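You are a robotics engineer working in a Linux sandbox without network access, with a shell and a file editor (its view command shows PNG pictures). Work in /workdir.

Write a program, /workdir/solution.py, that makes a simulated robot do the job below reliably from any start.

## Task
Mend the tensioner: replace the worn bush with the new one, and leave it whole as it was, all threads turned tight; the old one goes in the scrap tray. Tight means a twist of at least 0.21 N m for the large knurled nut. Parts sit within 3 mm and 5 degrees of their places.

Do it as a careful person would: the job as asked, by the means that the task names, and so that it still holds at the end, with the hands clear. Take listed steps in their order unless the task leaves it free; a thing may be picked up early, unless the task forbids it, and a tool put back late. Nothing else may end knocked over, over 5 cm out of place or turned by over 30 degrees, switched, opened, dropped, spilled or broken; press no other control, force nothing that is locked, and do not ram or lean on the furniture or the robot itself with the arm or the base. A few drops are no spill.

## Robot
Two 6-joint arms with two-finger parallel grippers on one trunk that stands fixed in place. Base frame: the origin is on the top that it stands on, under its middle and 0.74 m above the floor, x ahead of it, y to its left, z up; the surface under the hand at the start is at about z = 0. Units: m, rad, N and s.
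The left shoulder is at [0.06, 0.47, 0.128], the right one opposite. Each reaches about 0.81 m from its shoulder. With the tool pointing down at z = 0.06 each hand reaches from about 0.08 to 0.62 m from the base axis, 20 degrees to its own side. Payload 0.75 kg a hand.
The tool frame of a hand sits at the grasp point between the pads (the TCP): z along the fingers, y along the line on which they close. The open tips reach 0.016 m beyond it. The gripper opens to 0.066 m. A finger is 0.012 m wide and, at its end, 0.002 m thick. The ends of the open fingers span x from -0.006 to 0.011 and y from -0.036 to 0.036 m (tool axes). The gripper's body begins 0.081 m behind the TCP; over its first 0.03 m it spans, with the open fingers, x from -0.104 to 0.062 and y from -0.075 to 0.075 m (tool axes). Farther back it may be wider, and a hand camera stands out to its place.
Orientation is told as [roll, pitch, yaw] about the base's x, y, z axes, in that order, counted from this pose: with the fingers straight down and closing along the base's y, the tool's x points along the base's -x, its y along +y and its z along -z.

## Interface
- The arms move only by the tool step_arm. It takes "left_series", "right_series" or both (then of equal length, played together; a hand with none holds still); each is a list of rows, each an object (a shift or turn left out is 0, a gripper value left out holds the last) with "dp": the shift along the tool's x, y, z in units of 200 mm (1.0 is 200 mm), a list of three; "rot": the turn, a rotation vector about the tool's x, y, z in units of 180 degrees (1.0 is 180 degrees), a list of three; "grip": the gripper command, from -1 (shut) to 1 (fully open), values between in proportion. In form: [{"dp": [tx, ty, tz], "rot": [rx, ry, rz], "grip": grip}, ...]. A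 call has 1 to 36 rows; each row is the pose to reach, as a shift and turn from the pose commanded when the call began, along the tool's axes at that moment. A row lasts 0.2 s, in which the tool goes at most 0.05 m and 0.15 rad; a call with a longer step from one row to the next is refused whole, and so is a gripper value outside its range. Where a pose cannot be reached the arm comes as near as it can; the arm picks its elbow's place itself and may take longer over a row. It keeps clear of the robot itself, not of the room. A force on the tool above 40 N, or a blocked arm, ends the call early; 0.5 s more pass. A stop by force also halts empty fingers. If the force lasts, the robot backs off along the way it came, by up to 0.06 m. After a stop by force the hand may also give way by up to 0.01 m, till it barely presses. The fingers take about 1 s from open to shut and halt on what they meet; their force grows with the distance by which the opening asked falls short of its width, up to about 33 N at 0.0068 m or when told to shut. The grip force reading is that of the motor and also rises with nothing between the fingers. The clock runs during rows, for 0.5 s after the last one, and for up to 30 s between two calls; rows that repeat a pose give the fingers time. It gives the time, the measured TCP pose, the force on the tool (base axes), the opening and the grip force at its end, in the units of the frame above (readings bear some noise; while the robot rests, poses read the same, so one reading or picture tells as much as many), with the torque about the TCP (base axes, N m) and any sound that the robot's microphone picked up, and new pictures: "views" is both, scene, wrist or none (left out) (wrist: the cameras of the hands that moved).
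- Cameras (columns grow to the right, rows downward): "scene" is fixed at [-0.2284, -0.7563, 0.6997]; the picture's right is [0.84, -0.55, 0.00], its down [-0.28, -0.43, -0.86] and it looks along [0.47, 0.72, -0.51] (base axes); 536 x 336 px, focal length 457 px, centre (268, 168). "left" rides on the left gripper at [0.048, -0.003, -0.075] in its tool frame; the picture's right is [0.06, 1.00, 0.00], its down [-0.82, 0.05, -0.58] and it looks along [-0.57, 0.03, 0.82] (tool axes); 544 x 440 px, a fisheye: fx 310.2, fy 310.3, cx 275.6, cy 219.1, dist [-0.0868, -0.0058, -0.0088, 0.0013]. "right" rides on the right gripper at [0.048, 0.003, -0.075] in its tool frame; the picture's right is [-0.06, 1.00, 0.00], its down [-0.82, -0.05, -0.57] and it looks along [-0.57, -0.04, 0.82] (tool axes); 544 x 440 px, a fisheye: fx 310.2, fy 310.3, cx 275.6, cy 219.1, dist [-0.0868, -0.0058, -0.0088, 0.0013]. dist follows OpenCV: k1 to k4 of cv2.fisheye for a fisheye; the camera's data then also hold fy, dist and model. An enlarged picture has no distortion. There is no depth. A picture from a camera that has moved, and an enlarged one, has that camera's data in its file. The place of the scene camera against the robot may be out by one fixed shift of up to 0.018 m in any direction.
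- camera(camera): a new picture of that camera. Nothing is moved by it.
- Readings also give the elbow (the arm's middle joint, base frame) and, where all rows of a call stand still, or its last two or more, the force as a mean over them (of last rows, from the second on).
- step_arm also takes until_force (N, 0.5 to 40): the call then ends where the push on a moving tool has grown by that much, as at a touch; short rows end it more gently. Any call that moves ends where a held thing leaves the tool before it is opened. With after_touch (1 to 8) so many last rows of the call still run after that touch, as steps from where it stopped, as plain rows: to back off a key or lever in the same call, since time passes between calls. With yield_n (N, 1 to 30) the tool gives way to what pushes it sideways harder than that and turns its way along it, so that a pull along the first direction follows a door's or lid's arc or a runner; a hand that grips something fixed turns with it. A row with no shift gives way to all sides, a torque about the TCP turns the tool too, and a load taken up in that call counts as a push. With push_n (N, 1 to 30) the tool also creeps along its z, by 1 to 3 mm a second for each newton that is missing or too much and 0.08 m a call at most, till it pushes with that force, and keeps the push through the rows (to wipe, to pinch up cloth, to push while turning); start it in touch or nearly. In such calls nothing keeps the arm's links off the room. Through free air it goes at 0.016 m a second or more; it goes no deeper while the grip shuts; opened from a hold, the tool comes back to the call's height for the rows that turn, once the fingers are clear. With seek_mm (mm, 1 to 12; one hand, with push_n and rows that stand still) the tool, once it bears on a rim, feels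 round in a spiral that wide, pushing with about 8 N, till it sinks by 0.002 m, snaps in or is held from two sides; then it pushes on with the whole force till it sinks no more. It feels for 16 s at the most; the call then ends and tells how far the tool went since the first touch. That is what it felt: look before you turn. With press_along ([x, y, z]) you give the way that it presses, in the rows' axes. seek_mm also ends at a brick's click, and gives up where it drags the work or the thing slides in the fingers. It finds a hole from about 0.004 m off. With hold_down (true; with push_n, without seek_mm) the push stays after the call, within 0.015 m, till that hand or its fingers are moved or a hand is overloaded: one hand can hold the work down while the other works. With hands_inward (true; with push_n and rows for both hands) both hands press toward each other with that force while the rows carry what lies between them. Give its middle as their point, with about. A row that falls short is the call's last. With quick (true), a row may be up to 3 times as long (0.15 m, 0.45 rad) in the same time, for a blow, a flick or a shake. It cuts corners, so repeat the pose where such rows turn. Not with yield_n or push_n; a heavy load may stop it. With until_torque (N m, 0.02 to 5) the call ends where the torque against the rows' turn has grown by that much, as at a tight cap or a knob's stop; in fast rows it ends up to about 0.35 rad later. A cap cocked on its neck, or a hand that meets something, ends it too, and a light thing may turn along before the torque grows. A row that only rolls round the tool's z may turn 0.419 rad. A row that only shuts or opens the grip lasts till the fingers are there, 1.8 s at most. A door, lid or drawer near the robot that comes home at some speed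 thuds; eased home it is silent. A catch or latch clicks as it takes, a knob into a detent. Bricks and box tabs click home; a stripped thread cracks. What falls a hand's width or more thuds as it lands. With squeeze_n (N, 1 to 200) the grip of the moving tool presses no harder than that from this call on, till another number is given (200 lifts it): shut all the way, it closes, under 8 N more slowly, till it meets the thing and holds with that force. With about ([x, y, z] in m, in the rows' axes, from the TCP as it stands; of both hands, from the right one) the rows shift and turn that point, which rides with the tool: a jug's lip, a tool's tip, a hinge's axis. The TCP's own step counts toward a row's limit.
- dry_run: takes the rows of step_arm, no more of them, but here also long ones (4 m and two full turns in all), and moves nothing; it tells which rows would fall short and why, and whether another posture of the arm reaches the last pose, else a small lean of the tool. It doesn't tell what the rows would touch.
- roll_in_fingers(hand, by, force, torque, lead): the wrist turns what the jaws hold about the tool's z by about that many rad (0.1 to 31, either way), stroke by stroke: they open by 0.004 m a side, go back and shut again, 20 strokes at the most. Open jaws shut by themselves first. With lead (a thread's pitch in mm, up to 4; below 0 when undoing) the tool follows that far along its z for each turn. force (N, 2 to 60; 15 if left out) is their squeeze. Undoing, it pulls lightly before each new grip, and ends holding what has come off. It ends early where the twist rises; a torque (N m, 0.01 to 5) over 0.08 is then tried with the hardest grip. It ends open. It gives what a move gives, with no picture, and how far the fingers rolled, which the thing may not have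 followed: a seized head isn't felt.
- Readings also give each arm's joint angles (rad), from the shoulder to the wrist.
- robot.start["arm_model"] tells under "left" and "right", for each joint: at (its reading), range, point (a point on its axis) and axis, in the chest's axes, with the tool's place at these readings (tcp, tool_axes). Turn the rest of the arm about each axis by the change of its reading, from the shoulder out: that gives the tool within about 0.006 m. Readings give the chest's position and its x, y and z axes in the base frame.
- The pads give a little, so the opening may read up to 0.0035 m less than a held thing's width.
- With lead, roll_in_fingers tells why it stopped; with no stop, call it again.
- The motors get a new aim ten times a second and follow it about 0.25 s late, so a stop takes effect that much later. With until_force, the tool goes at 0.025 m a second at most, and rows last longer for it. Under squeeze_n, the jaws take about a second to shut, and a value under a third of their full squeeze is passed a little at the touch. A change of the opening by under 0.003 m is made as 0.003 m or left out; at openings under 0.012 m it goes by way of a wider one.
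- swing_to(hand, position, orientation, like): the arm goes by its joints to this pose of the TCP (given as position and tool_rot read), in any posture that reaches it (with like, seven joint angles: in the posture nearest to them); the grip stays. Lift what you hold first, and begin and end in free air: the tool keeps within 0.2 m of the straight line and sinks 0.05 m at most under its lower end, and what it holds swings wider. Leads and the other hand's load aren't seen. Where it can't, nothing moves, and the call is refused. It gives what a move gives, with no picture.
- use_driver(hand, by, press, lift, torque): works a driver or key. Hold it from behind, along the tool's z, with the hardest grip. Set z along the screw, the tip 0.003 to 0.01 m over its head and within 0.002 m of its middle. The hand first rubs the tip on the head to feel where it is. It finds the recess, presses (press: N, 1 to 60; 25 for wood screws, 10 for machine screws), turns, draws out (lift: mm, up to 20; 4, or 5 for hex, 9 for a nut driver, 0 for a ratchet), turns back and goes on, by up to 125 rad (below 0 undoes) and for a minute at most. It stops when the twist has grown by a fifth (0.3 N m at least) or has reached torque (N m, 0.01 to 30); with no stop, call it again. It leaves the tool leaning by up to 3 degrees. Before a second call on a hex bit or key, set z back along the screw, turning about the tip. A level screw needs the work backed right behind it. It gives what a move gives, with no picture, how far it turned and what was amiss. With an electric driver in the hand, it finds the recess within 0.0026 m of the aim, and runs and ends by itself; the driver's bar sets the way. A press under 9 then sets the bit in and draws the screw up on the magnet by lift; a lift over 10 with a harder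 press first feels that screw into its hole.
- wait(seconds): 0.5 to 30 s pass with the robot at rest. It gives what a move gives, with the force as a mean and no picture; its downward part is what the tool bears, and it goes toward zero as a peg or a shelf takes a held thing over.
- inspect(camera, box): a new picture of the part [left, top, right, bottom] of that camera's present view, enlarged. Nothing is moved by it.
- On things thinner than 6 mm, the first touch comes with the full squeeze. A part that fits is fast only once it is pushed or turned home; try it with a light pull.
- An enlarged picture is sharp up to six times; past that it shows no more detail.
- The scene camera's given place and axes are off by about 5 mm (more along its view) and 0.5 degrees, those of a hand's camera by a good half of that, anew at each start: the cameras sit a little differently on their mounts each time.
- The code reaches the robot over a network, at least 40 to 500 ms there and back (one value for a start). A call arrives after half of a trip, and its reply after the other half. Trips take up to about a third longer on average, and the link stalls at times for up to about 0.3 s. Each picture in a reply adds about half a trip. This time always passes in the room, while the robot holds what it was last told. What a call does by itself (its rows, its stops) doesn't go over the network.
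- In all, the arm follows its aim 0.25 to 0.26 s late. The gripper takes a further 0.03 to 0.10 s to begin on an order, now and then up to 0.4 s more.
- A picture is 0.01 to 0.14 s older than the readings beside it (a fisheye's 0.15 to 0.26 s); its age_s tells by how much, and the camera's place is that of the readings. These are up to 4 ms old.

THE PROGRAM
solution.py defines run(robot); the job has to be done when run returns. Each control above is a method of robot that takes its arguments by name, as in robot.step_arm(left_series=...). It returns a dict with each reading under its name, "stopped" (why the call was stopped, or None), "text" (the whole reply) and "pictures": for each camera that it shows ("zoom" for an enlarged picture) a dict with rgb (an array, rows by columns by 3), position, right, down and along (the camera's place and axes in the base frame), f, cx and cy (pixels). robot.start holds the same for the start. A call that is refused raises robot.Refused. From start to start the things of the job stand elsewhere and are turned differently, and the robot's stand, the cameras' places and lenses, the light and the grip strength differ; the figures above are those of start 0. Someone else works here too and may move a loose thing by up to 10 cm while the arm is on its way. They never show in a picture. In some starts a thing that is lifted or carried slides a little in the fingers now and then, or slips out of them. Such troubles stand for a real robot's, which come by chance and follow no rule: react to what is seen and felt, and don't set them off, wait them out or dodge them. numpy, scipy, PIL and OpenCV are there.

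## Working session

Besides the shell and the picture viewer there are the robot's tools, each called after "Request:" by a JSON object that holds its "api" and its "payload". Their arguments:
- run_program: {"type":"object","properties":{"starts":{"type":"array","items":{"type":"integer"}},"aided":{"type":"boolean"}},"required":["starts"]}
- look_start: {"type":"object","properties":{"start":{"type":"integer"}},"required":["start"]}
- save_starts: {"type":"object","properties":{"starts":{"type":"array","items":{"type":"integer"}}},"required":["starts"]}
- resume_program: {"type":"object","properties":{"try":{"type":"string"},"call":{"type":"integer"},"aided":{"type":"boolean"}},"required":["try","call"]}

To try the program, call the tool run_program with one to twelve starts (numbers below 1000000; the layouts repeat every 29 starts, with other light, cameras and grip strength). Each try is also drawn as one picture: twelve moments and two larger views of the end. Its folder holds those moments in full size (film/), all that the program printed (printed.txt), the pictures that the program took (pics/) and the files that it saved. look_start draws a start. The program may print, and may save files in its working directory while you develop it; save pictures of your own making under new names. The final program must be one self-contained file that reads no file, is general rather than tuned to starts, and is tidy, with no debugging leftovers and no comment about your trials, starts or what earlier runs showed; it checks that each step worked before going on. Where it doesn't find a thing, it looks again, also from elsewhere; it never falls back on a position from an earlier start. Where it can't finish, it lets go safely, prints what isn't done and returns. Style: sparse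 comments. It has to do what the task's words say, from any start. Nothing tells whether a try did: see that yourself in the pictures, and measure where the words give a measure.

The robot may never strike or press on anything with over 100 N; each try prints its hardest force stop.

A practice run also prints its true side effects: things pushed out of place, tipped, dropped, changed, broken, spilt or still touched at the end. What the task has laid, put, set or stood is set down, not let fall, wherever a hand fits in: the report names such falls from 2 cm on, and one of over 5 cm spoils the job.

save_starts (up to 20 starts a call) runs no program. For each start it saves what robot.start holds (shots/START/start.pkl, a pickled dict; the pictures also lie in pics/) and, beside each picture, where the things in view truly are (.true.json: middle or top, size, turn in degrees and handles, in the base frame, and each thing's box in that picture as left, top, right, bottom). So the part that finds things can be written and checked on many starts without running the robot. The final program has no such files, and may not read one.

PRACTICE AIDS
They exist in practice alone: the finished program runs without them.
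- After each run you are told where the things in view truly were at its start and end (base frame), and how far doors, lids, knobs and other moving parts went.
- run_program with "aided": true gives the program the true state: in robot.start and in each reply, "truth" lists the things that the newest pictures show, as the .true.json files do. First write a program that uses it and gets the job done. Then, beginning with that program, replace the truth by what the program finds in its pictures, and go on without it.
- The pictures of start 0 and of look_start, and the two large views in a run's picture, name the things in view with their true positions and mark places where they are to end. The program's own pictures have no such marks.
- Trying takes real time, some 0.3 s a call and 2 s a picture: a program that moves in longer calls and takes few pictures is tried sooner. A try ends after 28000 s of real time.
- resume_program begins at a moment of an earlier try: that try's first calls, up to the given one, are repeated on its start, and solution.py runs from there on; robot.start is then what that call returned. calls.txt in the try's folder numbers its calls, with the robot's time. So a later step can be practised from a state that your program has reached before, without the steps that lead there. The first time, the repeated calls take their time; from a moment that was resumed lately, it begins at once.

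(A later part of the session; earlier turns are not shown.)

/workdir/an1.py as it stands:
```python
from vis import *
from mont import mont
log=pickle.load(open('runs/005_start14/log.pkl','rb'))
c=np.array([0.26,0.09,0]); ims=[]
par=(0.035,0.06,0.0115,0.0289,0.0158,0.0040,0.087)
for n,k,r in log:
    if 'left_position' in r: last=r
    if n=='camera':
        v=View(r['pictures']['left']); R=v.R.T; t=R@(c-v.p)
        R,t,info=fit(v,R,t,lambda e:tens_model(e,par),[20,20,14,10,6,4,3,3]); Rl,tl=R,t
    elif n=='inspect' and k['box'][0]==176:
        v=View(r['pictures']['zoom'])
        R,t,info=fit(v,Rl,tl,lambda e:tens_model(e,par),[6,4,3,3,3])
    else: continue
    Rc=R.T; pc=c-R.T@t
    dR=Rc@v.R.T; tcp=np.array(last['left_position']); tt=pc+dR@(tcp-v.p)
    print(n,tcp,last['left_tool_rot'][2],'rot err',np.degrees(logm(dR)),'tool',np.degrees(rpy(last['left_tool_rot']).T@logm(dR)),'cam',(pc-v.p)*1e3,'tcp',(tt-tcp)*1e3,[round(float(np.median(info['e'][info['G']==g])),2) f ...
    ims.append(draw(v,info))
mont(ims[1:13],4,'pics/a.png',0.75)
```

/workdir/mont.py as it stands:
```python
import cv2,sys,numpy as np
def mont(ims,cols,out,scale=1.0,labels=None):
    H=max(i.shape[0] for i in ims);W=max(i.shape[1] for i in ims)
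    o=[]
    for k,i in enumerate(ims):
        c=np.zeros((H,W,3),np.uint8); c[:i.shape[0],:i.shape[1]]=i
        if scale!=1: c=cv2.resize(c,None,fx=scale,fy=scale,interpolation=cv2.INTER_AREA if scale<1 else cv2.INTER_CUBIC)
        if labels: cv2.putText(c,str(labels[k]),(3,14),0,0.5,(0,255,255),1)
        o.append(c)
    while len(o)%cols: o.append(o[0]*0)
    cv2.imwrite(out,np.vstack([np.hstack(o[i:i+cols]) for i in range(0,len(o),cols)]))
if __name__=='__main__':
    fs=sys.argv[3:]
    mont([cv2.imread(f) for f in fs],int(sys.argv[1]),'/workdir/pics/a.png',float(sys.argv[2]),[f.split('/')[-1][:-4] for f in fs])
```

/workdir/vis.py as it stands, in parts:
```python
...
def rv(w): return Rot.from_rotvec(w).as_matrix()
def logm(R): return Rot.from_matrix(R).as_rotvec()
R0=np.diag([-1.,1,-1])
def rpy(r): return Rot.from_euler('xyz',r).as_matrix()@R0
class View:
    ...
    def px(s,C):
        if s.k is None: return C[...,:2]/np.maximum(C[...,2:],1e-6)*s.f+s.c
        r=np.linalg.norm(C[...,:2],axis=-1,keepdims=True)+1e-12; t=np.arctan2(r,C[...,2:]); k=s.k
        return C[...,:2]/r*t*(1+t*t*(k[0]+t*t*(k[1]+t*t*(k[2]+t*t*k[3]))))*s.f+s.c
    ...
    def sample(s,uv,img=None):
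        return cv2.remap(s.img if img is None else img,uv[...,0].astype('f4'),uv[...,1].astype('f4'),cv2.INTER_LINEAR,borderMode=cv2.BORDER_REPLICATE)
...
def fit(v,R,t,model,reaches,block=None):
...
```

View /workdir/pics/a.png

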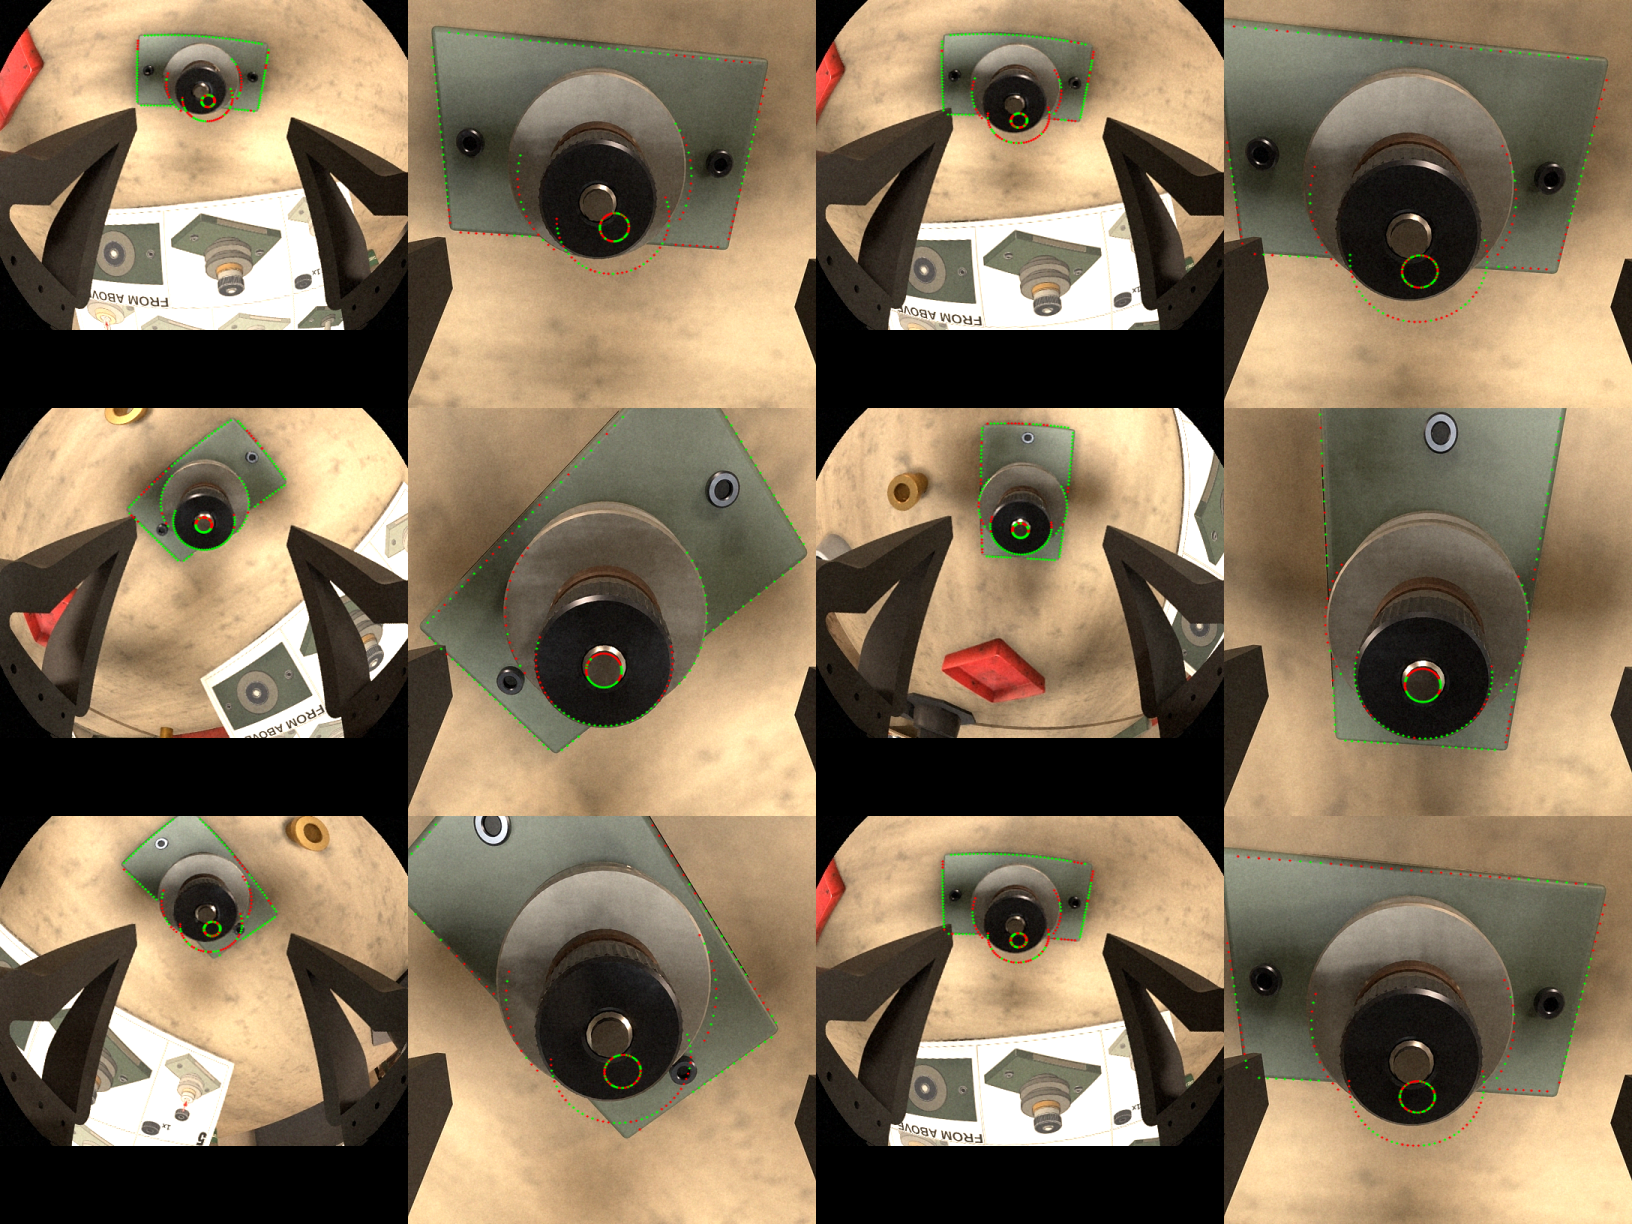

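```bash
cd /workdir; cat >> vis.py <<'E'
def score(v,R,t,model):
    P,T,G=model(-R.T@t); C=P@R.T+t; uv=v.px(C)
    d=v.px(C+T@R.T*1e-4)-uv; n=np.column_stack([d[:,1],-d[:,0]]); n/=np.linalg.norm(n,axis=1,keepdims=True)
    pr=v.sample(uv[:,None]+np.array([-1.2,1.2])[None,:,None]*n[:,None])
    g=np.linalg.norm(pr[:,0]-pr[:,1],axis=1)
    return np.mean(g/(g+0.3))
def multi(v,R,t,model):
    R,t,info=fit(v,R,t,lambda e:[a[model(e)[2]==0] for a in model(e)],[20,20,12,8])
    best=None
    for a in (-0.09,-0.045,0,0.045,0.09):
        for b in (-0.09,-0.045,0,0.045,0.09):
            R1,t1,info=fit(v,R@rv([a,b,0]),t,model,[6,4,3]); s=score(v,R1,t1,model)
            if best is None or s>best[0]: best=(s,R1,t1,info)
    return best[1:]
E
sed -i 's/R,t,info=fit(v,R,t,lambda e:tens_model(e,par),\[20,20,14,10,6,4,3,3\])/R,t,info=multi(v,R,t,lambda e:tens_model(e,par))/' an1.py; time python3 an1.py
```

```text
camera [0.261 0.089 0.201] 0.005 rot err [1.315 2.435 1.528] tool [-1.335  2.432 -1.516] cam [12.18   0.866  1.134] tcp [ 8.881  3.809 -0.718] [-0.02, -0.18, 0.16, -0.24]
camera [0.26  0.089 0.148] -0.003 rot err [1.438 2.234 1.654] tool [-1.428  2.235 -1.661] cam [10.844 -0.414  1.436] tcp [ 7.806  2.797 -0.259] [0.0, 0.15, 0.12, -0.47]
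inspect [0.26  0.089 0.148] -0.003 rot err [1.317 2.456 1.548] tool [-1.306  2.457 -1.556] cam [11.638  0.02   1.49 ] tcp [ 8.313  2.986 -0.387] [0.0, -0.42, -0.72, -0.71]
camera [0.261 0.091 0.118] -0.002 rot err [1.452 2.217 1.606] tool [-1.452  2.223 -1.598] cam [10.386 -0.719  1.347] tcp [ 7.361  2.481 -0.336] [-0.07, -0.18, -0.03, -0.8]
inspect [0.261 0.091 0.118] -0.002 rot err [1.471 2.08  1.283] tool [-1.471  2.086 -1.275] cam [10.051 -0.791  1.099] tcp [ 7.234  2.175 -0.479] [-0.24, -0.53, 0.05, -0.81]
camera [0.259 0.089 0.12 ] -0.804 rot err [-2.537 -7.187 -3.015] tool [-3.422 -6.823  2.988] cam [-28.36   14.04   -4.782] tcp [-21.23    8.855   1.578] [-0.08, 0.02, -0.47, -0.23]
inspect [0.259 0.089 0.12 ] -0.804 rot err [-2.272 -7.376 -2.678] tool [-3.741 -6.762  2.65 ] cam [-28.668  12.804  -4.848] tcp [-21.082   8.165   1.494] [0.06, 0.03, 0.03, -0.21]
camera [0.262 0.09  0.118] -1.6 rot err [-7.315 29.215  0.755] tool [28.987 -8.167 -0.797] cam [ 84.48   26.677 -31.151] tcp [ 50.372  17.744 -15.953] [-0.01, -0.23, -0.44, 0.2]
inspect [0.262 0.09  0.118] -1.6 rot err [-7.842 28.186  0.793] tool [27.943 -8.663 -0.832] cam [ 80.67   26.584 -32.126] tcp [ 47.895  17.041 -17.04 ] [0.17, 0.22, 0.06, 0.1]
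camera [0.26  0.09  0.119] 0.803 rot err [1.476 1.944 0.953] tool [-2.426  0.291 -0.945] cam [10.694  4.437 -0.698] tcp [ 7.551  6.835 -0.725] [0.01, -0.31, 0.15, -0.26]
inspect [0.26  0.09  0.119] 0.803 rot err [1.479 1.994 0.873] tool [-2.464  0.323 -0.864] cam [10.81   4.387 -0.98 ] tcp [ 7.652  6.751 -1.031] [-0.15, -0.31, 0.03, -0.35]
camera [0.259 0.09  0.119] -0.003 rot err [1.496 2.362 1.643] tool [-1.481  2.372 -1.643] cam [10.671 -0.562  1.244] tcp [ 7.437  2.706 -0.509] [-0.02, -0.03, -0.03, -0.76]
inspect [0.259 0.09  0.119] -0.003 rot err [1.405 2.269 1.584] tool [-1.39   2.278 -1.584] cam [10.212 -0.693  1.687] tcp [ 7.109  2.409 -0.004] [-0.04, -0.77, -0.14, -0.55]
camera [0.259 0.09  0.119] -0.004 rot err [1.275 1.549 2.819] tool [-1.263  1.56  -2.818] cam [ 9.278 -1.087  0.659] tcp [ 7.015  2.849 -0.481] [0.01, 0.08, 0.0, -0.66]
camera [0.259 0.09  0.119] -0.004 rot err [1.377 2.271 1.715] tool [-1.361  2.282 -1.714] cam [10.433 -0.425  1.54 ] tcp [ 7.318  2.748 -0.161] [-0.04, -0.27, 0.04, -0.93]
camera [0.259 0.09  0.12 ] -0.004 rot err [ 19.985 -19.97    6.492] tool [-20.052 -19.877  -6.571] cam [-51.409 -65.101 -41.408] tcp [-31.454 -36.617 -15.218] [-0.01, -0.22, -0.78, 0.04]
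camera [0.259 0.09  0.12 ] -0.005 rot err [1.27  2.587 1.69 ] tool [-1.253  2.597 -1.687] cam [11.637 -0.089  1.651] tcp [ 8.112  2.918 -0.306] [-0.03, -0.0, -0.05, -0.88]
real	0m1.969s
user	0m2.123s
sys	0m0.052s
```

```bash
cd /workdir; python3 -c "
import cv2,numpy as np
from mont import mont
fs=['074_left','077_left','080_left','082_left','084_left']
ims=[cv2.resize(cv2.imread('runs/005_start14/pics/%s.png'%f)[100:330,130:430],None,fx=1.8,fy=1.8,interpolation=cv2.INTER_CUBIC) for f in fs]+[cv2.imread('runs/005_start14/pics/085_zoom.png')[:414]]
ims=[(255*(i/255.)**0.55).astype('u1') for i in ims]
mont(ims,3,'pics/a.png')
"
```

```text
(no output)
```

View /workdir/pics/a.png

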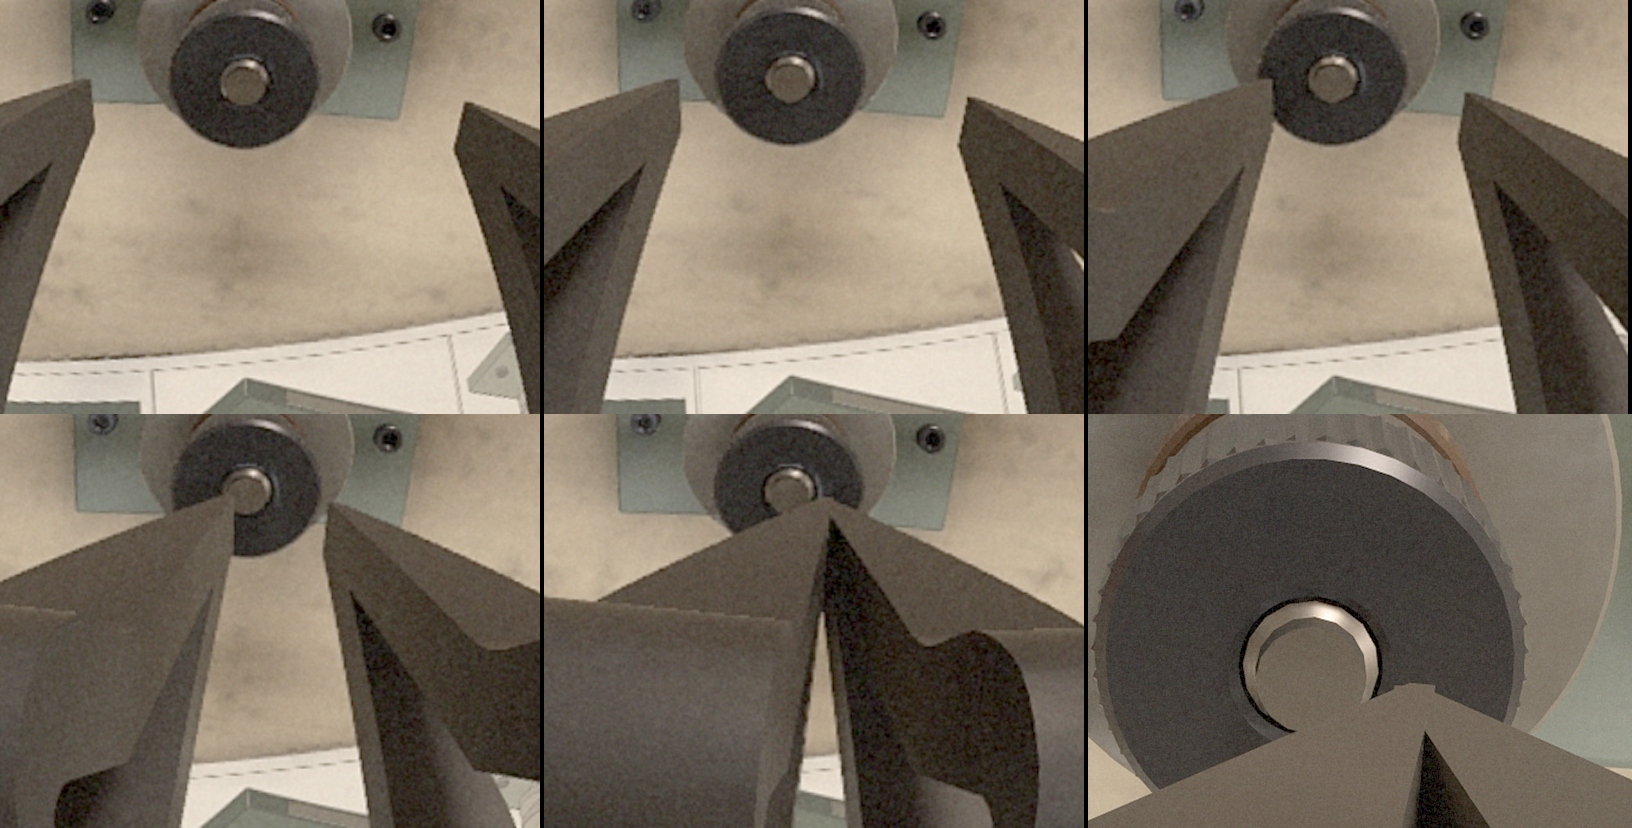

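```bash
cd /workdir; cat > kin.py <<'E'
from vis import *
J6=[0,1,3,4,5,6]
class Kin:
    def __init__(s,start,h):
        m=start['arm_model'][h]; c=np.array(start['chest position'])
        s.q0=np.array(m['at'])[J6]; s.pt=np.array(m['point'])[J6]+c; s.ax=np.array(m['axis'])[J6]; s.ax/=np.linalg.norm(s.ax,axis=1,keepdims=True)
        s.p0=np.array(m['tcp'])+c; u,_,v=np.linalg.svd(np.array(m['tool_axes']).T); s.R0=u@v
    def fk(s,q):
        R=np.eye(3);t=np.zeros(3);A=[];P=[]
        for a,p,d in zip(s.ax,s.pt,q-s.q0):
            A.append(R@a);P.append(R@p+t); r=rv(a*d); t=t+R@(p-r@p); R=R@r
        p=R@s.p0+t; A=np.array(A)
        return p,R@s.R0,np.vstack([np.cross(A,p-np.array(P)).T,A.T])
    def ik(s,p,R,q):
        q=q.copy()
        for _ in range(20):
            p1,R1,J=s.fk(q); d=np.linalg.solve(J,np.r_[p-p1,logm(R@R1.T)]); q+=d
            if abs(d).max()<1e-7: break
        return q
E
cat > an2.py <<'E'
from kin import *
log=pickle.load(open('runs/005_start14/log.pkl','rb'))
st=log[0][2]; K=Kin(st,'left')
print(st['arm_model']['left']['tool_axes'], rpy(st['left_tool_rot']))
pc=np.array(st['left_position']); Rc=R0.copy(); pc[2]=0.25
for n,k,r in log:
    if n=='step_arm':
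        row=k['left_series'][-1]; pc=pc+Rc@np.array(row['dp'])*0.2; Rc=Rc@rv(np.array(row['rot'])*np.pi)
        q=np.array(r['left_joint angles'])[J6]; p,R,J=K.fk(q)
        q2=K.ik(np.array(r['left_position']),rpy(r['left_tool_rot']),q)
        qc=K.ik(pc,Rc,q)
        print(np.round((p-r['left_position'])*1e3,1),np.round((q2-q)*1e3,1),np.round((qc-q)*1e3,1),np.round(J.T@np.r_[r['left_wrist_force'],r['left_torque']],2))
E
python3 an2.py
```

```text
[[-0.9999, 0.0006, 0.0125], [0.0007, 1.0, 0.0065], [-0.0125, 0.0065, -0.9999]] [[-1.     0.    -0.012]
 [-0.     1.     0.007]
 [ 0.012  0.007 -1.   ]]
[-0.1  0.2 -0.5] [ 0.6  0.  -1.7 -1.3  0.8 -0.1] [ 1.9 -1.8 -9.6 -3.6 -6.5  6.3] [-0.02  0.4   2.34  0.    1.56 -0.02]
[-0.1  0.1 -0.4] [ 0.7 -0.6 -0.4 -1.6 -0.6  1. ] [  0.6  -4.2  -3.3   1.4 -10.7   0.8] [-0.17  0.49  2.24 -0.05  1.43 -0.04]
[-0.1  0.3 -0.4] [ 0.9  0.  -1.3 -1.6 -0.3  1.2] [ -0.8  -5.9   1.8   6.8 -13.5  -5.7] [-0.38  0.09  0.98 -0.11  0.88 -0.  ]
[0.2 0.2 0.4] [-0.3  1.1 -0.3  2.1  0.2 -1. ] [ -1.4   2.    4.8   6.3 -13.8  -6. ] [ 0.06 -0.82 -0.59 -0.05  0.1  -0.  ]
[-0.1  0.3 -0.5] [-0.2 -0.4 -1.   1.  -0.4  0.2] [-1.7 -2.3  2.7  2.  -8.6 -1.6] [ 0.05 -1.31 -0.55  0.08  0.27  0.  ]
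[-0.1  0.2 -0.3] [-0.7 -0.  -0.9  1.5 -0.  -0.1] [-2.2 -5.2  1.6 -0.2 -2.8  1.6] [ 0.33 -0.86 -0.82  0.22 -0.19 -0.  ]
[ 0.2  0.  -0.2] [ 0.1  0.5 -1.4  0.7  2.2  1.2] [ -1.3  -4.9   8.7  -1.  -12.4   1.1] [ 0.27 -0.99 -0.51  0.19  0.21 -0.02]
[-0.1  0.4 -0.2] [ 0.1  1.2 -2.4  0.4  1.5  1.1] [-1.1 -5.2  5.5  6.1 -8.3 -0.8] [ 0.26 -1.11 -1.1   0.09 -0.12 -0.01]
[-0.3  0.3  0.2] [-0.3  1.6 -1.8  0.1  0.5 -2.3] [-0.9 -6.4  1.4  9.5 -3.5 -2.7] [ 0.12 -0.42 -0.06 -0.06  0.1  -0.03]
[-0.3  0.2  0.3] [-0.4  1.4 -1.2  0.1  0.  -0.4] [-5.1 -3.4 -3.   9.6 -2.1 -4.8] [-0.12 -0.37  0.36 -0.12  0.37 -0.02]
[-0.2 -0.  -0.3] [ 0.  -0.1 -1.  -0.9  1.1 -1.7] [-7.2 -2.4 -5.5  9.6 -2.6 -6.9] [-0.16  0.46  2.61 -0.13  1.53 -0.01]
[-0.1  0.5 -0.6] [ 0.1  0.5 -2.7  0.4  1.  -1. ] [ -7.3  -0.3 -10.    9.6  -3.2  -8. ] [ 0.11  0.12  1.48 -0.02  1.   -0.02]
[ 0.1  0.2 -0.3] [-0.1  0.2 -1.1  0.9  0.9 -2.3] [ -6.4   0.8 -10.6   9.7  -1.6  -8.1] [0.51 0.59 2.6  0.17 1.47 0.  ]
[-0.1 -0.1 -0.3] [-0.8 -0.5 -0.5  0.9  0.9 -1. ] [ -7.4  -0.1 -10.2   9.7  -1.1  -7.1] [ 0.03  0.38  2.51 -0.07  1.51 -0.01]
[-0.3 -0.1  0.4] [-1.   1.8 -1.4  0.9  1.5 -1.2] [-7.5  2.  -9.9  9.7 -1.5 -7.2] [ 0.13  0.61  2.95 -0.01  1.73 -0.03]
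[-0.3  0.   0.4] [-0.9  2.1 -1.8  0.9  1.7 -1.1] [-3.4 -1.1 -5.2  9.7 -3.1 -3.1] [ 0.04  0.34  1.15 -0.05  0.54 -0.01]
[-0.3  0.   0.4] [-0.9  2.1 -1.8  0.9  1.7 -1.1] [ 0.6 -4.2 -0.6  9.7 -4.6  0.9] [ 0.05 -0.74 -0.31 -0.06  0.13 -0.02]
[-0.4 -0.2  0.7] [-0.8  1.5  0.2 -0.5 -0.4  1.4] [ 0.7 -7.3  1.   9.6 -4.2 -1. ] [ 0.04 -0.97 -1.62 -0.1  -0.56 -0.04]
[-0.4  0.1  0.5] [-0.9  1.2 -0.3  0.4 -0.9  1. ] [ -0.2 -10.4   1.6   9.6  -5.7  -1.9] [ 0.16 -0.18 -1.1   0.01 -0.72 -0.01]
[0.2 0.1 0.6] [ 0.4  2.2 -1.2  0.3  1.6  0.3] [ -1.1 -13.5   3.1   9.6  -6.2  -2.8] [ 0.05 -0.32 -1.94 -0.07 -1.11 -0.01]
[-0.3 -0.2  0.6] [-0.7  1.4  0.1 -0.2 -0.  -0.7] [ -1.  -16.5   5.5   9.5  -7.6  -2.7] [-0.17  0.23 -1.85 -0.15 -1.34 -0.03]
[-0.3  0.3  0.2] [-0.4  1.  -0.7  0.3 -0.9  0.1] [  3.2 -19.4   0.9   4.5  -7.1   1.5] [-0.18 -0.2  -2.65 -0.14 -1.67  0.01]
[-0.6  0.4  0.1] [-0.5  1.5 -2.  -0.5 -0.3  0.2] [  0.3 -22.4   3.4   4.5  -8.6  -1.4] [-0.63 -0.1  -2.69 -0.37 -1.79 -0.02]
[-0.2 -0.2  0.4] [-0.3  1.  -0.1 -1.   0.5  0.6] [ -1.8 -25.    3.8   4.5  -7.4  -3.6] [ 0.01 -0.02 -3.22 -0.03 -2.17 -0.  ]
[-0.4 -0.1  0.5] [-0.4  1.5 -0.6 -1.   0.4 -1.5] [ -4.  -26.6   5.2   4.5  -7.2  -5.8] [ 0.29  0.06 -2.69  0.05 -1.85  0.  ]
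[-0.2 -0.3  0.2] [-1.   0.4  0.3  0.8  0.4 -2.6] [ -6.2 -26.2   6.6   4.5  -8.   -6. ] [-0.13  0.44 -2.77 -0.17 -2.08 -0.03]
[-0.5 -0.3  0.1] [-0.8  0.8 -0.8 -1.1  1.3  0.1] [ -6.4 -25.8   5.9   4.6  -8.7  -4.2] [ 0.27  0.38 -2.54  0.07 -1.84 -0.01]
[0.2 0.2 0.4] [ 0.7  0.5  0.7 -0.2 -1.6 -0.7] [ -6.7 -24.4   4.2   4.6  -8.4  -6.5] [-0.27  0.12 -2.67 -0.17 -1.84  0.01]
[0.2 0.2 0.1] [ 1.1 -0.1  0.5 -1.1 -1.3 -0. ] [ -4.4 -18.8  -4.1   4.6  -5.7  -4.2] [-0.21  1.41  0.13 -0.17 -0.63 -0.01]
[0.1 0.5 0.1] [ 0.8  0.2  0.  -0.1 -1.9 -0.6] [ -2.2 -13.2 -11.4   4.5  -3.   -2. ] [ 0.61  1.03  1.1   0.23  0.15 -0.02]
[ 0.2  0.2 -0.1] [ 0.9  0.5 -1.3 -0.5  1.5 -0.3] [ -0.   -7.6 -10.7   4.5  -3.2   0.2] [ 0.2   1.37  2.13  0.05  0.73 -0.01]
[-0.   0.1  0.1] [ 0.4  0.2 -0.1 -0.9 -0.2 -0.7] [  2.1  -2.  -12.1   4.5  -2.5   0.4] [-0.16  1.    2.18 -0.12  0.92 -0.03]
[-0.4 -0.1  0.6] [-0.9  1.8 -0.5 -0.3  0.2 -0.2] [  0.3   3.7 -11.6   4.5  -1.7  -1.4] [-0.04  0.49  2.47 -0.11  1.4  -0.02]
[-0.3  0.1 -0.2] [-0.   0.1 -0.7 -1.2 -0.   1. ] [ -0.7  -0.2 -10.8   4.5  -2.7  -2.4] [-0.15  0.77  2.61 -0.08  1.36 -0.02]
[-0.2  0.5 -0.3] [ 0.2 -0.1 -1.  -0.3 -1.3  1. ] [ -0.7  -2.  -10.    4.4  -1.6  -2.4] [ 0.09  0.83  2.57 -0.01  1.3  -0.02]
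[-0.   0.2  0.2] [ 0.5 -0.   0.6 -0.8 -1.9  1.4] [ -0.8  -3.8 -12.3   4.4   0.5  -2.4] [ 0.27  0.86  2.31  0.07  1.09 -0.02]
[-0.   0.  -0.3] [-0.1  0.1 -1.3  0.1  1.5  0.6] [ -0.8  -5.6 -11.6   4.4   0.5  -2.3] [ 0.06  0.86  2.24 -0.08  1.05 -0.04]
[-0.2  0.5 -0.3] [ 0.4  0.3 -1.6 -0.8 -0.5  1.3] [ -0.8  -7.3 -10.9   4.4  -2.4  -2.3] [-0.05  1.18  2.08 -0.08  0.77 -0.01]
[ 0.1 -0.1  0.1] [-0.2  0.3 -0.2  0.5  0.8  0.4] [-0.8 -9.  -9.2  4.4 -1.3 -2.3] [-0.06  0.97  1.6  -0.1   0.54 -0.02]
[ 0.2 -0.2  0.2] [ 1.   0.4 -0.  -1.8  1.5  2.1] [-0.8 -7.3 -3.9  4.4 -7.4 -2.3] [-0.03  0.03  0.29 -0.05  0.35  0.01]
[ 0.1 -0.  -0. ] [ 0.5  0.3 -0.5 -0.8  0.9  1.4] [-0.8 -5.5  0.4  4.4 -8.5 -2.3] [ 0.09 -0.43 -0.58 -0.01 -0.08 -0.01]
[-0.   0.2 -0.1] [-0.1  0.4 -1.1  0.6  0.4  0.5] [-0.8 -3.8  3.7  4.4 -9.5 -2.4] [-0.14 -0.86 -0.75 -0.1   0.04 -0.01]
[-0.2  0.4 -0.1] [-0.1  0.8 -1.4  0.2 -0.2  0.6] [-0.7 -2.   4.   4.4 -8.6 -2.4] [-0.56 -1.17 -1.08 -0.31 -0.05 -0.02]
[-0.1  0.4 -0.2] [ 0.5 -0.  -0.8 -0.7 -0.7  1.4] [-0.7 -0.2  3.3  4.5 -7.7 -2.4] [-0.29 -1.13 -0.86 -0.18  0.08 -0.01]
[0.  0.2 0.2] [ 0.2  1.5 -1.5  0.2  1.1  0.8] [-0.7  1.6  2.5  4.5 -8.7 -2.4] [ 0.54 -1.2  -0.86  0.16  0.13 -0.02]
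[-0.2  0.   0.3] [-0.6  1.4 -1.   0.3  0.7 -0. ] [-5.6  0.2 -7.6  2.6 -7.1 -5.8] [-0.02  0.34  1.75  0.04  1.22  0.04]
[ 0.3  0.5 -0.1] [ 1.1  0.9 -1.8 -0.1  0.9 -0.1] [ -7.8  -4.2  -4.1   4.7 -10.1  -6.4] [-0.19  0.73  2.32  0.02  1.32  0.04]
[-0.2 -0.3  0.1] [-0.7 -0.6  1.3 -0.3 -1.   0. ] [-4.6 -7.9  2.1  2.6 -9.4 -0.7] [-0.21 -0.25 -0.96 -0.19 -0.46 -0.01]
[-0.2  0.3  0.1] [-0.3  0.   0.3  0.5 -1.9  0.3] [  2.4 -10.2   0.2   0.4  -5.7   6.9] [ 0.04 -0.69 -1.97 -0.02 -0.99 -0.02]
[0.  0.4 0. ] [ 0.5  0.8 -1.1  0.2 -0.2 -0.8] [  3.1 -13.1  -0.6   2.7  -9.2   4. ] [-0.15  0.32  0.45  0.02  0.01  0.04]
[-0.3  0.  -0. ] [-0.9 -0.2  0.3  0.9 -1.1  0.6] [  2.  -16.8   0.1   5.3 -10.4   2.2] [ 0.1   0.63 -0.51 -0.06 -0.5  -0.05]
[-0.2 -0.2  0.1] [-1.2 -0.3  0.7  1.5 -0.7 -1.2] [  0.2 -18.6  -4.7   2.2  -5.   -0.1] [-0.27  1.27  0.2  -0.22 -0.57 -0.  ]
[-0.2 -0.3  0. ] [-1.2 -0.6  1.1  0.9 -0.6 -1.1] [ -1.3 -20.3  -5.8  -1.4  -7.1   2.4] [-0.19  1.6   1.02 -0.08 -0.1   0.02]
[-0.3 -0.4 -0.2] [-0.8 -1.1  1.1 -0.3 -0.4 -1. ] [ -1.3 -20.3  -5.8  -0.4  -5.1   2.4] [-0.3   0.58 -0.75 -0.07 -0.69  0.03]
[-0.3 -0.2 -0.5] [-1.4 -0.9 -0.2  1.   0.6 -2. ] [ -1.3 -20.3  -5.8  -0.4  -7.1   2.4] [-0.1   1.15  0.77 -0.11 -0.14  0.  ]
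[-0.2 -0.1  0.3] [-0.3  1.2 -0.8 -0.3  1.2 -0.5] [ -1.3 -18.3  -5.8  -0.4  -5.1   2.4] [ 0.23  0.66 -0.87  0.14 -0.81  0.02]
[-0.2 -0.  -0. ] [-0.4 -0.1  0.  -0.3 -0.4  0.4] [ -1.3 -18.3  -5.8  -0.4  -7.1   4.4] [ 0.08  1.38  1.01 -0.04 -0.1  -0.01]
```

```bash
cd /workdir; cat > an3.py <<'E'
from kin import *
from scipy.optimize import least_squares
from mont import mont
def camtool(v,r,h):
    R=rpy(r[h+'_tool_rot']); return R.T@v.R, R.T@(v.p-np.array(r[h+'_position']))
log=pickle.load(open('runs/005_start14/log.pkl','rb'))
items=[]
for n,k,r in log:
    if 'left_position' in r: last=r
    if n=='camera': items.append((View(r['pictures']['left']),last))
items=items[-5:]
v,r=items[0]; Rc,pc=camtool(v,r,'left'); print(Rc,pc)
uv=np.array([[180,144.4],[182.2,172.2],[388.9,156.7],[382.2,183.3]])
def res(x):
    P=np.array([[6,-33,16],[-x[3],-33,16],[6,33,16],[-x[3],33,16]])*1e-3
    return (v.px((P-pc-x[:3]*1e-3)@Rc)-uv).ravel()
s=least_squares(res,np.array([0,0,0,6.])); print(s.x,s.fun)
o=pc+s.x[:3]*1e-3
for u,y in (([134.4,322],-0.033),([423.3,322],0.033)):
    d=Rc@v.ray(u); print('D',(o+d*(y-o[1])/d[1])*1e3)
# outer edge: planes from open and shut pictures
def plane(v,a,b): return np.cross(Rc@v.ray(a),Rc@v.ray(b))
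n1=plane(v,[178,144.6],[130,162]); n2=plane(items[4][0],[130+(822-544)/1.8,100+(497-414)/1.8],[130+(610-544)/1.8,100+(595-414)/1.8])
d=np.cross(n1,n2); print('C dir',d/np.linalg.norm(d))
for s_ in range(3):
  st=pickle.load(open(f'shots/{s_}/start.pkl','rb'))
  for h in('left','right'):
    v=View(st['pictures'][h]); Rc,pc=camtool(v,st,h); print(h,pc*1e3,np.degrees(logm(Rc)),v.f,v.c,v.k)
E
python3 an3.py
```

```text
[[ 0.059 -0.816 -0.575]
 [ 0.998  0.048  0.035]
 [-0.002 -0.576  0.818]] [ 0.047 -0.003 -0.074]
[-6.81  -2.889  3.524  3.849] [ 0.013 -0.111 -0.016  0.095 -0.24   0.063  0.243 -0.039]
D [-12.646 -33.    -36.361]
D [-13.54   33.    -33.609]
C dir [ 0.086 -0.513 -0.854]
left [ 47.117  -2.582 -74.006] [-28.155 -26.571  83.616] [310.2 310.3] [275.1 218.6] [-0.087 -0.006 -0.009  0.001]
right [ 47.148   2.688 -75.153] [-26.902 -28.576  90.192] [310.2 310.3] [275.1 218.6] [-0.087 -0.006 -0.009  0.001]
left [ 47.813  -3.45  -74.417] [-28.156 -26.516  83.662] [310.2 310.3] [275.1 218.6] [-0.087 -0.006 -0.009  0.001]
right [ 47.396   2.691 -75.261] [-26.969 -28.565  90.167] [310.2 310.3] [275.1 218.6] [-0.087 -0.006 -0.009  0.001]
left [ 48.205  -3.054 -74.016] [-28.004 -26.544  83.683] [310.2 310.3] [275.1 218.6] [-0.087 -0.006 -0.009  0.001]
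right [ 47.837   3.13  -75.468] [-26.711 -28.554  90.186] [310.2 310.3] [275.1 218.6] [-0.087 -0.006 -0.009  0.001]
```

```bash
cd /workdir; cat > an4.py <<'E'
from kin import *
from scipy.optimize import least_squares
from mont import mont
import sys
def nominal(h):
    s=1 if h=='left' else -1
    return rv(np.radians([-28.1,-26.55,83.65] if s>0 else [-26.86,-28.56,90.18])), np.array([0.0477,-0.003*s,-0.0747])
def fingers(w,par):
    xa,xb,xd,yc,xc,ya=par*1e-3
    P=[];T=[];G=[]
    for s in(-1,1):
        y=w/2
        for g,(a,b,t0,t1,n) in enumerate((([xa,y,.016],[xb,y,.016],.15,.85,12),([xb,y,.016],[xd,y,-.034],.04,.5,16),([xa,y+ya,.016],[xc,y+yc,-.004],.1,.9,16))):
            a=np.array(a)*[1,s,1];b=np.array(b)*[1,s,1]
            P.append(a+np.linspace(t0,t1,n)[:,None]*(b-a));T.append(np.tile((b-a)/np.linalg.norm(b-a)*s*(1 if g<2 else -1),(n,1)));G.append(np.full(n,g))
    return np.vstack(P),np.vstack(T),np.concatenate(G)
def prof(v,Rc,o,P,T,k):
    C=(P-o)@Rc; uv=v.px(C); d=v.px(C+T@Rc*1e-4)-uv; n=np.column_stack([d[:,1],-d[:,0]]); n/=np.linalg.norm(n,axis=1,keepdims=True)
    return uv,n,v.sample(uv[:,None]+k[None,:,None]*n[:,None]).mean(2)
def coarse(v,Rc,pc,w,par):
    P,T,G=fingers(w,par)
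    uv,n,_=prof(v,Rc,pc,P,T,np.zeros(1))
    g=np.arange(-10,10.1,0.7)*1e-3
    O=np.stack(np.meshgrid(g,g,g[::2]),-1).reshape(-1,3)
    u=v.px((P[None,::2]-pc-O[:,None])@Rc); gray=cv2.GaussianBlur(v.img.mean(2),(0,0),1)
    d=v.sample(u-2.5*n[::2],gray)-v.sample(u+2.5*n[::2],gray)
    sc=np.tanh(d/0.6).mean(1); return pc+O[np.argmax(sc)],sc.max()
def meas(v,Rc,o,w,par,reach=3):
    P,T,G=fingers(w,par); k=np.arange(-reach-.5,reach+.6,.5)
    uv,n,_=prof(v,Rc,o,P,T,k); pr=v.sample(uv[:,None]+k[None,:,None]*n[:,None],cv2.GaussianBlur(v.rgb.astype('f4').mean(2),(0,0),.7))
    g=pr[:,:-2]-pr[:,2:]; i=np.clip(g.argmax(1),1,g.shape[1]-2); j=np.arange(len(i)); a,b,c=g[j,i-1],g[j,i],g[j,i+1]
    off=k[1:-1][i]+.5*np.clip(.5*(a-c)/np.minimum(a-2*b+c,-1e-6),-1,1)
    return n,(uv*n).sum(1)+off,np.clip(b/10,0,1)
if __name__=='__main__':
  par=np.array([6,-3.85,-13,13.5,8,1.]); D=[]
  for s_ in range(29):
    st=pickle.load(open(f'shots/{s_}/start.pkl','rb'))
    for h in('left','right'):
        v=View(st['pictures'][h]); Rc,pc=nominal(h); w=st[h+'_gripper_width']
        o,sc=coarse(v,Rc,pc,0.066,par); D.append([v,Rc,pc,o,sc,h,s_])
  def res(d,o,par,m): 
    return ((d[0].px((fingers(0.066,par)[0]-o)@d[1])*m[0]).sum(1)-m[1])*m[2]
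  for it in range(4):
    M=[meas(d[0],d[1],d[3],0.066,par) for d in D]
    for d,m in zip(D,M): d[3]=least_squares(lambda o:res(d,o*1e-3,par,m),d[3]*1e3,loss='cauchy',f_scale=.4).x*1e-3
    par[1:]=least_squares(lambda p:np.concatenate([res(d,d[3],np.r_[6,p],m) for d,m in zip(D,M)]+[(p[3:4]-8)*3]),par[1:],loss='cauchy',f_scale=.4).x
    print(par)
  O=np.array([(d[3]-d[2])*1e3 for d in D])
  for d,m,o in zip(D,M,O): print(d[6],d[5],o,round(d[4],2),round(float(np.median(abs(res(d,d[3],par,m)))),2))
  print(O[::2].mean(0),O[1::2].mean(0),O.std(0),np.linalg.norm(O-O.mean(0),axis=1))
E
python3 an4.py
```

```text
[  6.     -4.253 -12.57   10.331   9.683   0.087]
[  6.     -4.277 -12.612  10.648   9.579   0.226]
[  6.     -4.288 -12.631  11.036   9.475   0.249]
[  6.     -4.292 -12.637  11.27    9.412   0.259]
0 left [-3.901 -0.073 -1.645] 0.93 0.19
0 right [-2.367  3.033 -3.78 ] 0.86 0.4
1 left [-4.73  -0.6    2.384] 0.94 0.18
1 right [ 1.383 -2.423 -4.45 ] 0.9 0.11
2 left [-4.226  0.05   0.631] 0.92 0.14
2 right [-2.664  2.145 -2.585] 0.91 0.23
3 left [-1.483  2.398 -3.179] 0.9 0.22
3 right [-0.769 -2.389 -3.878] 0.82 0.14
4 left [-1.952  1.482 -3.007] 0.89 0.11
4 right [-3.54  -0.018 -3.175] 0.79 0.12
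5 left [ 2.24  -1.277 -1.629] 0.94 0.25
5 right [ 0.156  1.863 -4.275] 0.9 0.14
6 left [-2.732 -0.801  2.455] 0.91 0.18
6 right [-3.56   0.554  0.502] 0.85 0.13
7 left [-3.068 -0.577 -1.245] 0.92 0.13
7 right [-3.33   0.011 -6.101] 0.92 0.26
8 left [-1.747  0.807 -0.809] 0.91 0.26
8 right [-3.073 -0.394 -3.885] 0.88 0.11
9 left [-2.537 -0.112  1.258] 0.89 0.39
9 right [-1.497  0.494 -1.083] 0.87 0.17
10 left [-2.19   0.669  0.47 ] 0.89 0.13
10 right [-8.249 -1.34   3.949] 0.93 0.26
11 left [-0.296 -2.481 -1.335] 0.89 0.33
11 right [-4.704 -0.044 -2.823] 0.78 0.37
12 left [0.4   0.604 0.185] 0.95 0.18
12 right [-5.333 -2.311 -1.212] 0.85 0.08
13 left [ 0.352 -0.123 -2.116] 0.86 0.3
13 right [-3.805 -1.212  2.285] 0.85 0.25
14 left [-7.358 -2.243  3.14 ] 0.88 0.15
14 right [-4.691 -1.431 -0.902] 0.89 0.18
15 left [-7.053 -0.159  2.612] 0.92 0.23
15 right [-4.984 -1.668 -1.432] 0.94 0.11
16 left [-4.586  1.741  1.285] 0.93 0.16
16 right [-4.469  0.058 -1.547] 0.84 0.18
17 left [-0.119  1.488  0.248] 0.92 0.26
17 right [-5.636 -1.988 -0.514] 0.82 0.09
18 left [-2.985  2.665 -3.456] 0.94 0.11
18 right [-5.512 -2.043  5.874] 0.87 0.24
19 left [-5.341 -1.681  1.96 ] 0.93 0.22
19 right [-0.769  0.633 -1.907] 0.9 0.2
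20 left [ 0.595 -0.807 -1.877] 0.9 0.24
20 right [-2.359 -0.266 -6.836] 0.76 0.17
21 left [-5.117  3.483  0.06 ] 0.92 0.31
21 right [-3.594 -0.441  2.729] 0.91 0.3
22 left [-3.682 -0.068 -4.324] 0.91 0.23
22 right [-4.85  -3.277 -2.164] 0.87 0.3
23 left [ 0.18  -1.139 -1.877] 0.86 0.21
23 right [-1.755 -2.224 -7.726] 0.81 0.14
24 left [-2.487  3.196  2.601] 0.84 0.19
24 right [-1.528 -0.512 -4.114] 0.76 0.22
25 left [-3.112  4.275 -1.194] 0.92 0.2
25 right [-2.033  0.636 -2.649] 0.85 0.19
26 left [-0.113  2.411  0.908] 0.93 0.33
26 right [-4.361 -3.646  0.805] 0.93 0.26
27 left [-2.906 -0.118  4.565] 0.93 0.07
27 right [-3.471 -0.462 -0.245] 0.91 0.33
28 left [ 0.326  1.573 -2.314] 0.94 0.19
28 right [-3.028  0.497 -2.779] 0.95 0.17
[-2.401  0.503 -0.181] [-3.255 -0.626 -1.859] [2.192 1.719 2.768] [1.242 4.173 3.936 5.922 2.166 2.71  3.538 4.222 2.664 2.27  5.248 4.817 3.554 1.798 0.611 5.106 1.403 2.895 2.297 1.444 1.778 7.464 3.516 2.603 3.51  3.372 3.364 3.634 6.526 2.315 5.572 2.72  3.414
 1.728 3.369 3.442 3.66  7.659 4.222 2.347 3.607 5.839 4.355 3.845 3.413 3.967 3.308 7.128 4.883 3.386 4.349 1.942 4.147 4.304 5.586 1.084 3.78  1.856]
```

```bash
cd /workdir
cat > armlib.py <<'E'
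import numpy as np, pickle, os
from scipy.spatial.transform import Rotation as Rot
np.set_printoptions(precision=3, suppress=True, linewidth=200)
R0=np.diag([-1.,1,-1]); JOINTS=[0,1,3,4,5,6]; UP=np.array([0,0,1.])
def rv(w): return Rot.from_rotvec(w).as_matrix()
def logm(R): return Rot.from_matrix(R).as_rotvec()
def rpy(r): return Rot.from_euler('xyz',r).as_matrix()@R0
def ortho(M):
    u,_,v=np.linalg.svd(M); return u@v
class Rec:
    def __init__(s,robot):
        s.r=robot; s.start=robot.start; s.Refused=robot.Refused; s.log=[('start',{},robot.start)]; s.last=dict(robot.start)
    def __getattr__(s,n):
        def f(**k):
            r=getattr(s.r,n)(**k); s.log.append((n,k,r))
            if 'left_position' in r or 'right_position' in r: s.last.update(r)
            return r
        return f
    def note(s,*a): s.log.append(('note',{},a))
    def save(s,name='log.pkl'): pickle.dump(s.log,open(name,'wb'))
def truth(r): return {t['name']:t for t in r['truth']}
class Arm:
    def __init__(s,rb,h):
        s.rb=rb; s.h=h; st=rb.start
        m=st['arm_model'][h]; c=np.array(st['chest position'])
        s.q0=np.array(m['at'])[JOINTS]; s.pt=np.array(m['point'])[JOINTS]+c; s.ax=np.array(m['axis'])[JOINTS]; s.ax/=np.linalg.norm(s.ax,axis=1,keepdims=True)
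        s.p0=np.array(m['tcp'])+c; s.Rt=ortho(np.array(m['tool_axes']).T)
        s.read(); s.qc=s.q.copy()
        b=np.array([4,14,7.5,4,3.5,3])*1e-3
        s.lo=-b; s.hi=b.copy(); s.seen=np.zeros(6,bool)
    def fk(s,q):
        R=np.eye(3);t=np.zeros(3);A=[];P=[]
        for a,p,d in zip(s.ax,s.pt,q-s.q0):
            A.append(R@a);P.append(R@p+t); r=rv(a*d); t=t+R@(p-r@p); R=R@r
        p=R@s.p0+t; A=np.array(A)
        return p,R@s.Rt,np.vstack([np.cross(A,p-np.array(P)).T,A.T])
    def ik(s,p,R,q):
        q=q.copy()
        for _ in range(30):
            p1,R1,J=s.fk(q); d=np.linalg.solve(J.T@J+1e-7*np.eye(6),J.T@np.r_[p-p1,logm(R@R1.T)]); q+=d*min(1,0.3/abs(d).max())
            if abs(d).max()<1e-6: break
        return q
    def read(s):
        r=s.rb.last; h=s.h
        q=np.array(r[h+'_joint angles'])[JOINTS]; p,R,J=s.fk(q)
        w=np.r_[[1/0.3e-3]*3,[1/1e-3]*3]
        e=np.r_[np.array(r[h+'_position'])-p,logm(rpy(r[h+'_tool_rot'])@R.T)]
        s.q=q+np.linalg.lstsq(np.vstack([J*w[:,None],np.eye(6)/0.6e-3]),np.r_[e*w,np.zeros(6)],rcond=None)[0]
        s.p,s.R,_=s.fk(s.q); s.width=r[h+'_gripper_width']; s.force=np.array(r[h+'_wrist_force'])
    def send(s,qs,grip=None,**k):
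        pc,Rc,_=s.fk(s.qc); rows=[]
        for q in qs:
            p,R,_=s.fk(q); row=dict(dp=(Rc.T@(p-pc)/0.2).tolist(),rot=(logm(Rc.T@R)/np.pi).tolist())
            if grip is not None: row['grip']=grip
            rows.append(row)
        r=s.rb.step_arm(**{s.h+'_series':rows},**k); s.qc=qs[-1]; s.read(); return r
    def move(s,p,R,step=0.03,learn=True,hold=1,**k):
        w=logm(R@s.R.T); n=int(max(1,np.ceil(np.linalg.norm(p-s.p)/step),np.ceil(np.linalg.norm(w)/0.1)))
        q=s.q; off=np.clip(s.qc-s.q,s.lo,s.hi); qs=[]; q1=s.q.copy(); last=np.zeros(6)
        for i in range(1,n+1):
            qn=s.ik(s.p+(p-s.p)*i/n,rv(w*i/n)@s.R,q); d=qn-q; q=qn
            off=np.where(d>2e-4/n,s.hi,np.where(d<-2e-4/n,s.lo,off)); last=np.where(abs(d)>2e-4/n,np.sign(d),last)
            qs.append(q+off)
        r=s.send(qs+qs[-1:]*hold,**k)
        moved=s.q-q1; e=s.qc-s.q
        s.rb.note('move',s.h,q1,q,s.qc.copy(),s.q.copy(),last,s.lo.copy(),s.hi.copy())
        if learn and not r['stopped']:
            for j in range(6):
                if last[j]==0: continue
                edge=s.hi if last[j]>0 else s.lo
                d=e[j]-edge[j]
                if moved[j]*last[j]>1.5e-3 or d*last[j]>0:
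                    if not s.seen[j]: s.hi[j]+=d; s.lo[j]+=d; s.seen[j]=True
                    else: edge[j]+=0.7*d
        return r
    def err(s,p,R): return np.linalg.norm(s.p-p),np.linalg.norm(logm(R@s.R.T))
    def goto(s,p,R,tol=0.0005,tries=4,**k):
        for i in range(tries):
            r=s.move(p,R,**k); e=s.err(p,R)
            print('   ',i,(s.p-p)*1e3,np.degrees(logm(s.R@R.T)),'lo',s.lo*1e3,'hi',s.hi*1e3,r['stopped'] or '')
            if e[0]<tol and e[1]<tol*10: break
        return r
E
cat > exp.py <<'E'
def run(robot):
    rb=Rec(robot); T=truth(robot.start)
    c=np.array(T['jockey pulley']['centre']); c[2]=0
    A=Arm(rb,'left')
    def shot(d,yaw,tilt=(0,0)):
        A.goto(c+d,rpy([tilt[0],tilt[1],yaw]),tries=3); rb.camera(camera='left')
    shot([0,0,0.22],0); shot([0,0,0.16],0); shot([0,0,0.12],0)
    for yaw in (-0.8,-1.6,-2.4,-3.1): shot([0,0,0.12],yaw)
    shot([0,0,0.16],-1.57); shot([0,0,0.2],-1.57)
    for d in ([0.07,0.03,0.15],[0,0.1,0.15],[-0.07,0.03,0.15],[0,0.04,0.12],[0,0.06,0.07],[0,0.1,0.07],[0,0.1,0.14]): shot(np.array(d),-1.57)
    shot([0,0,0.14],-1.57,(0.15,0)); shot([0,0,0.14],-1.57,(0,0.15))
    rb.save()
E
cat armlib.py exp.py > solution.py
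```

```text
(no output)
```

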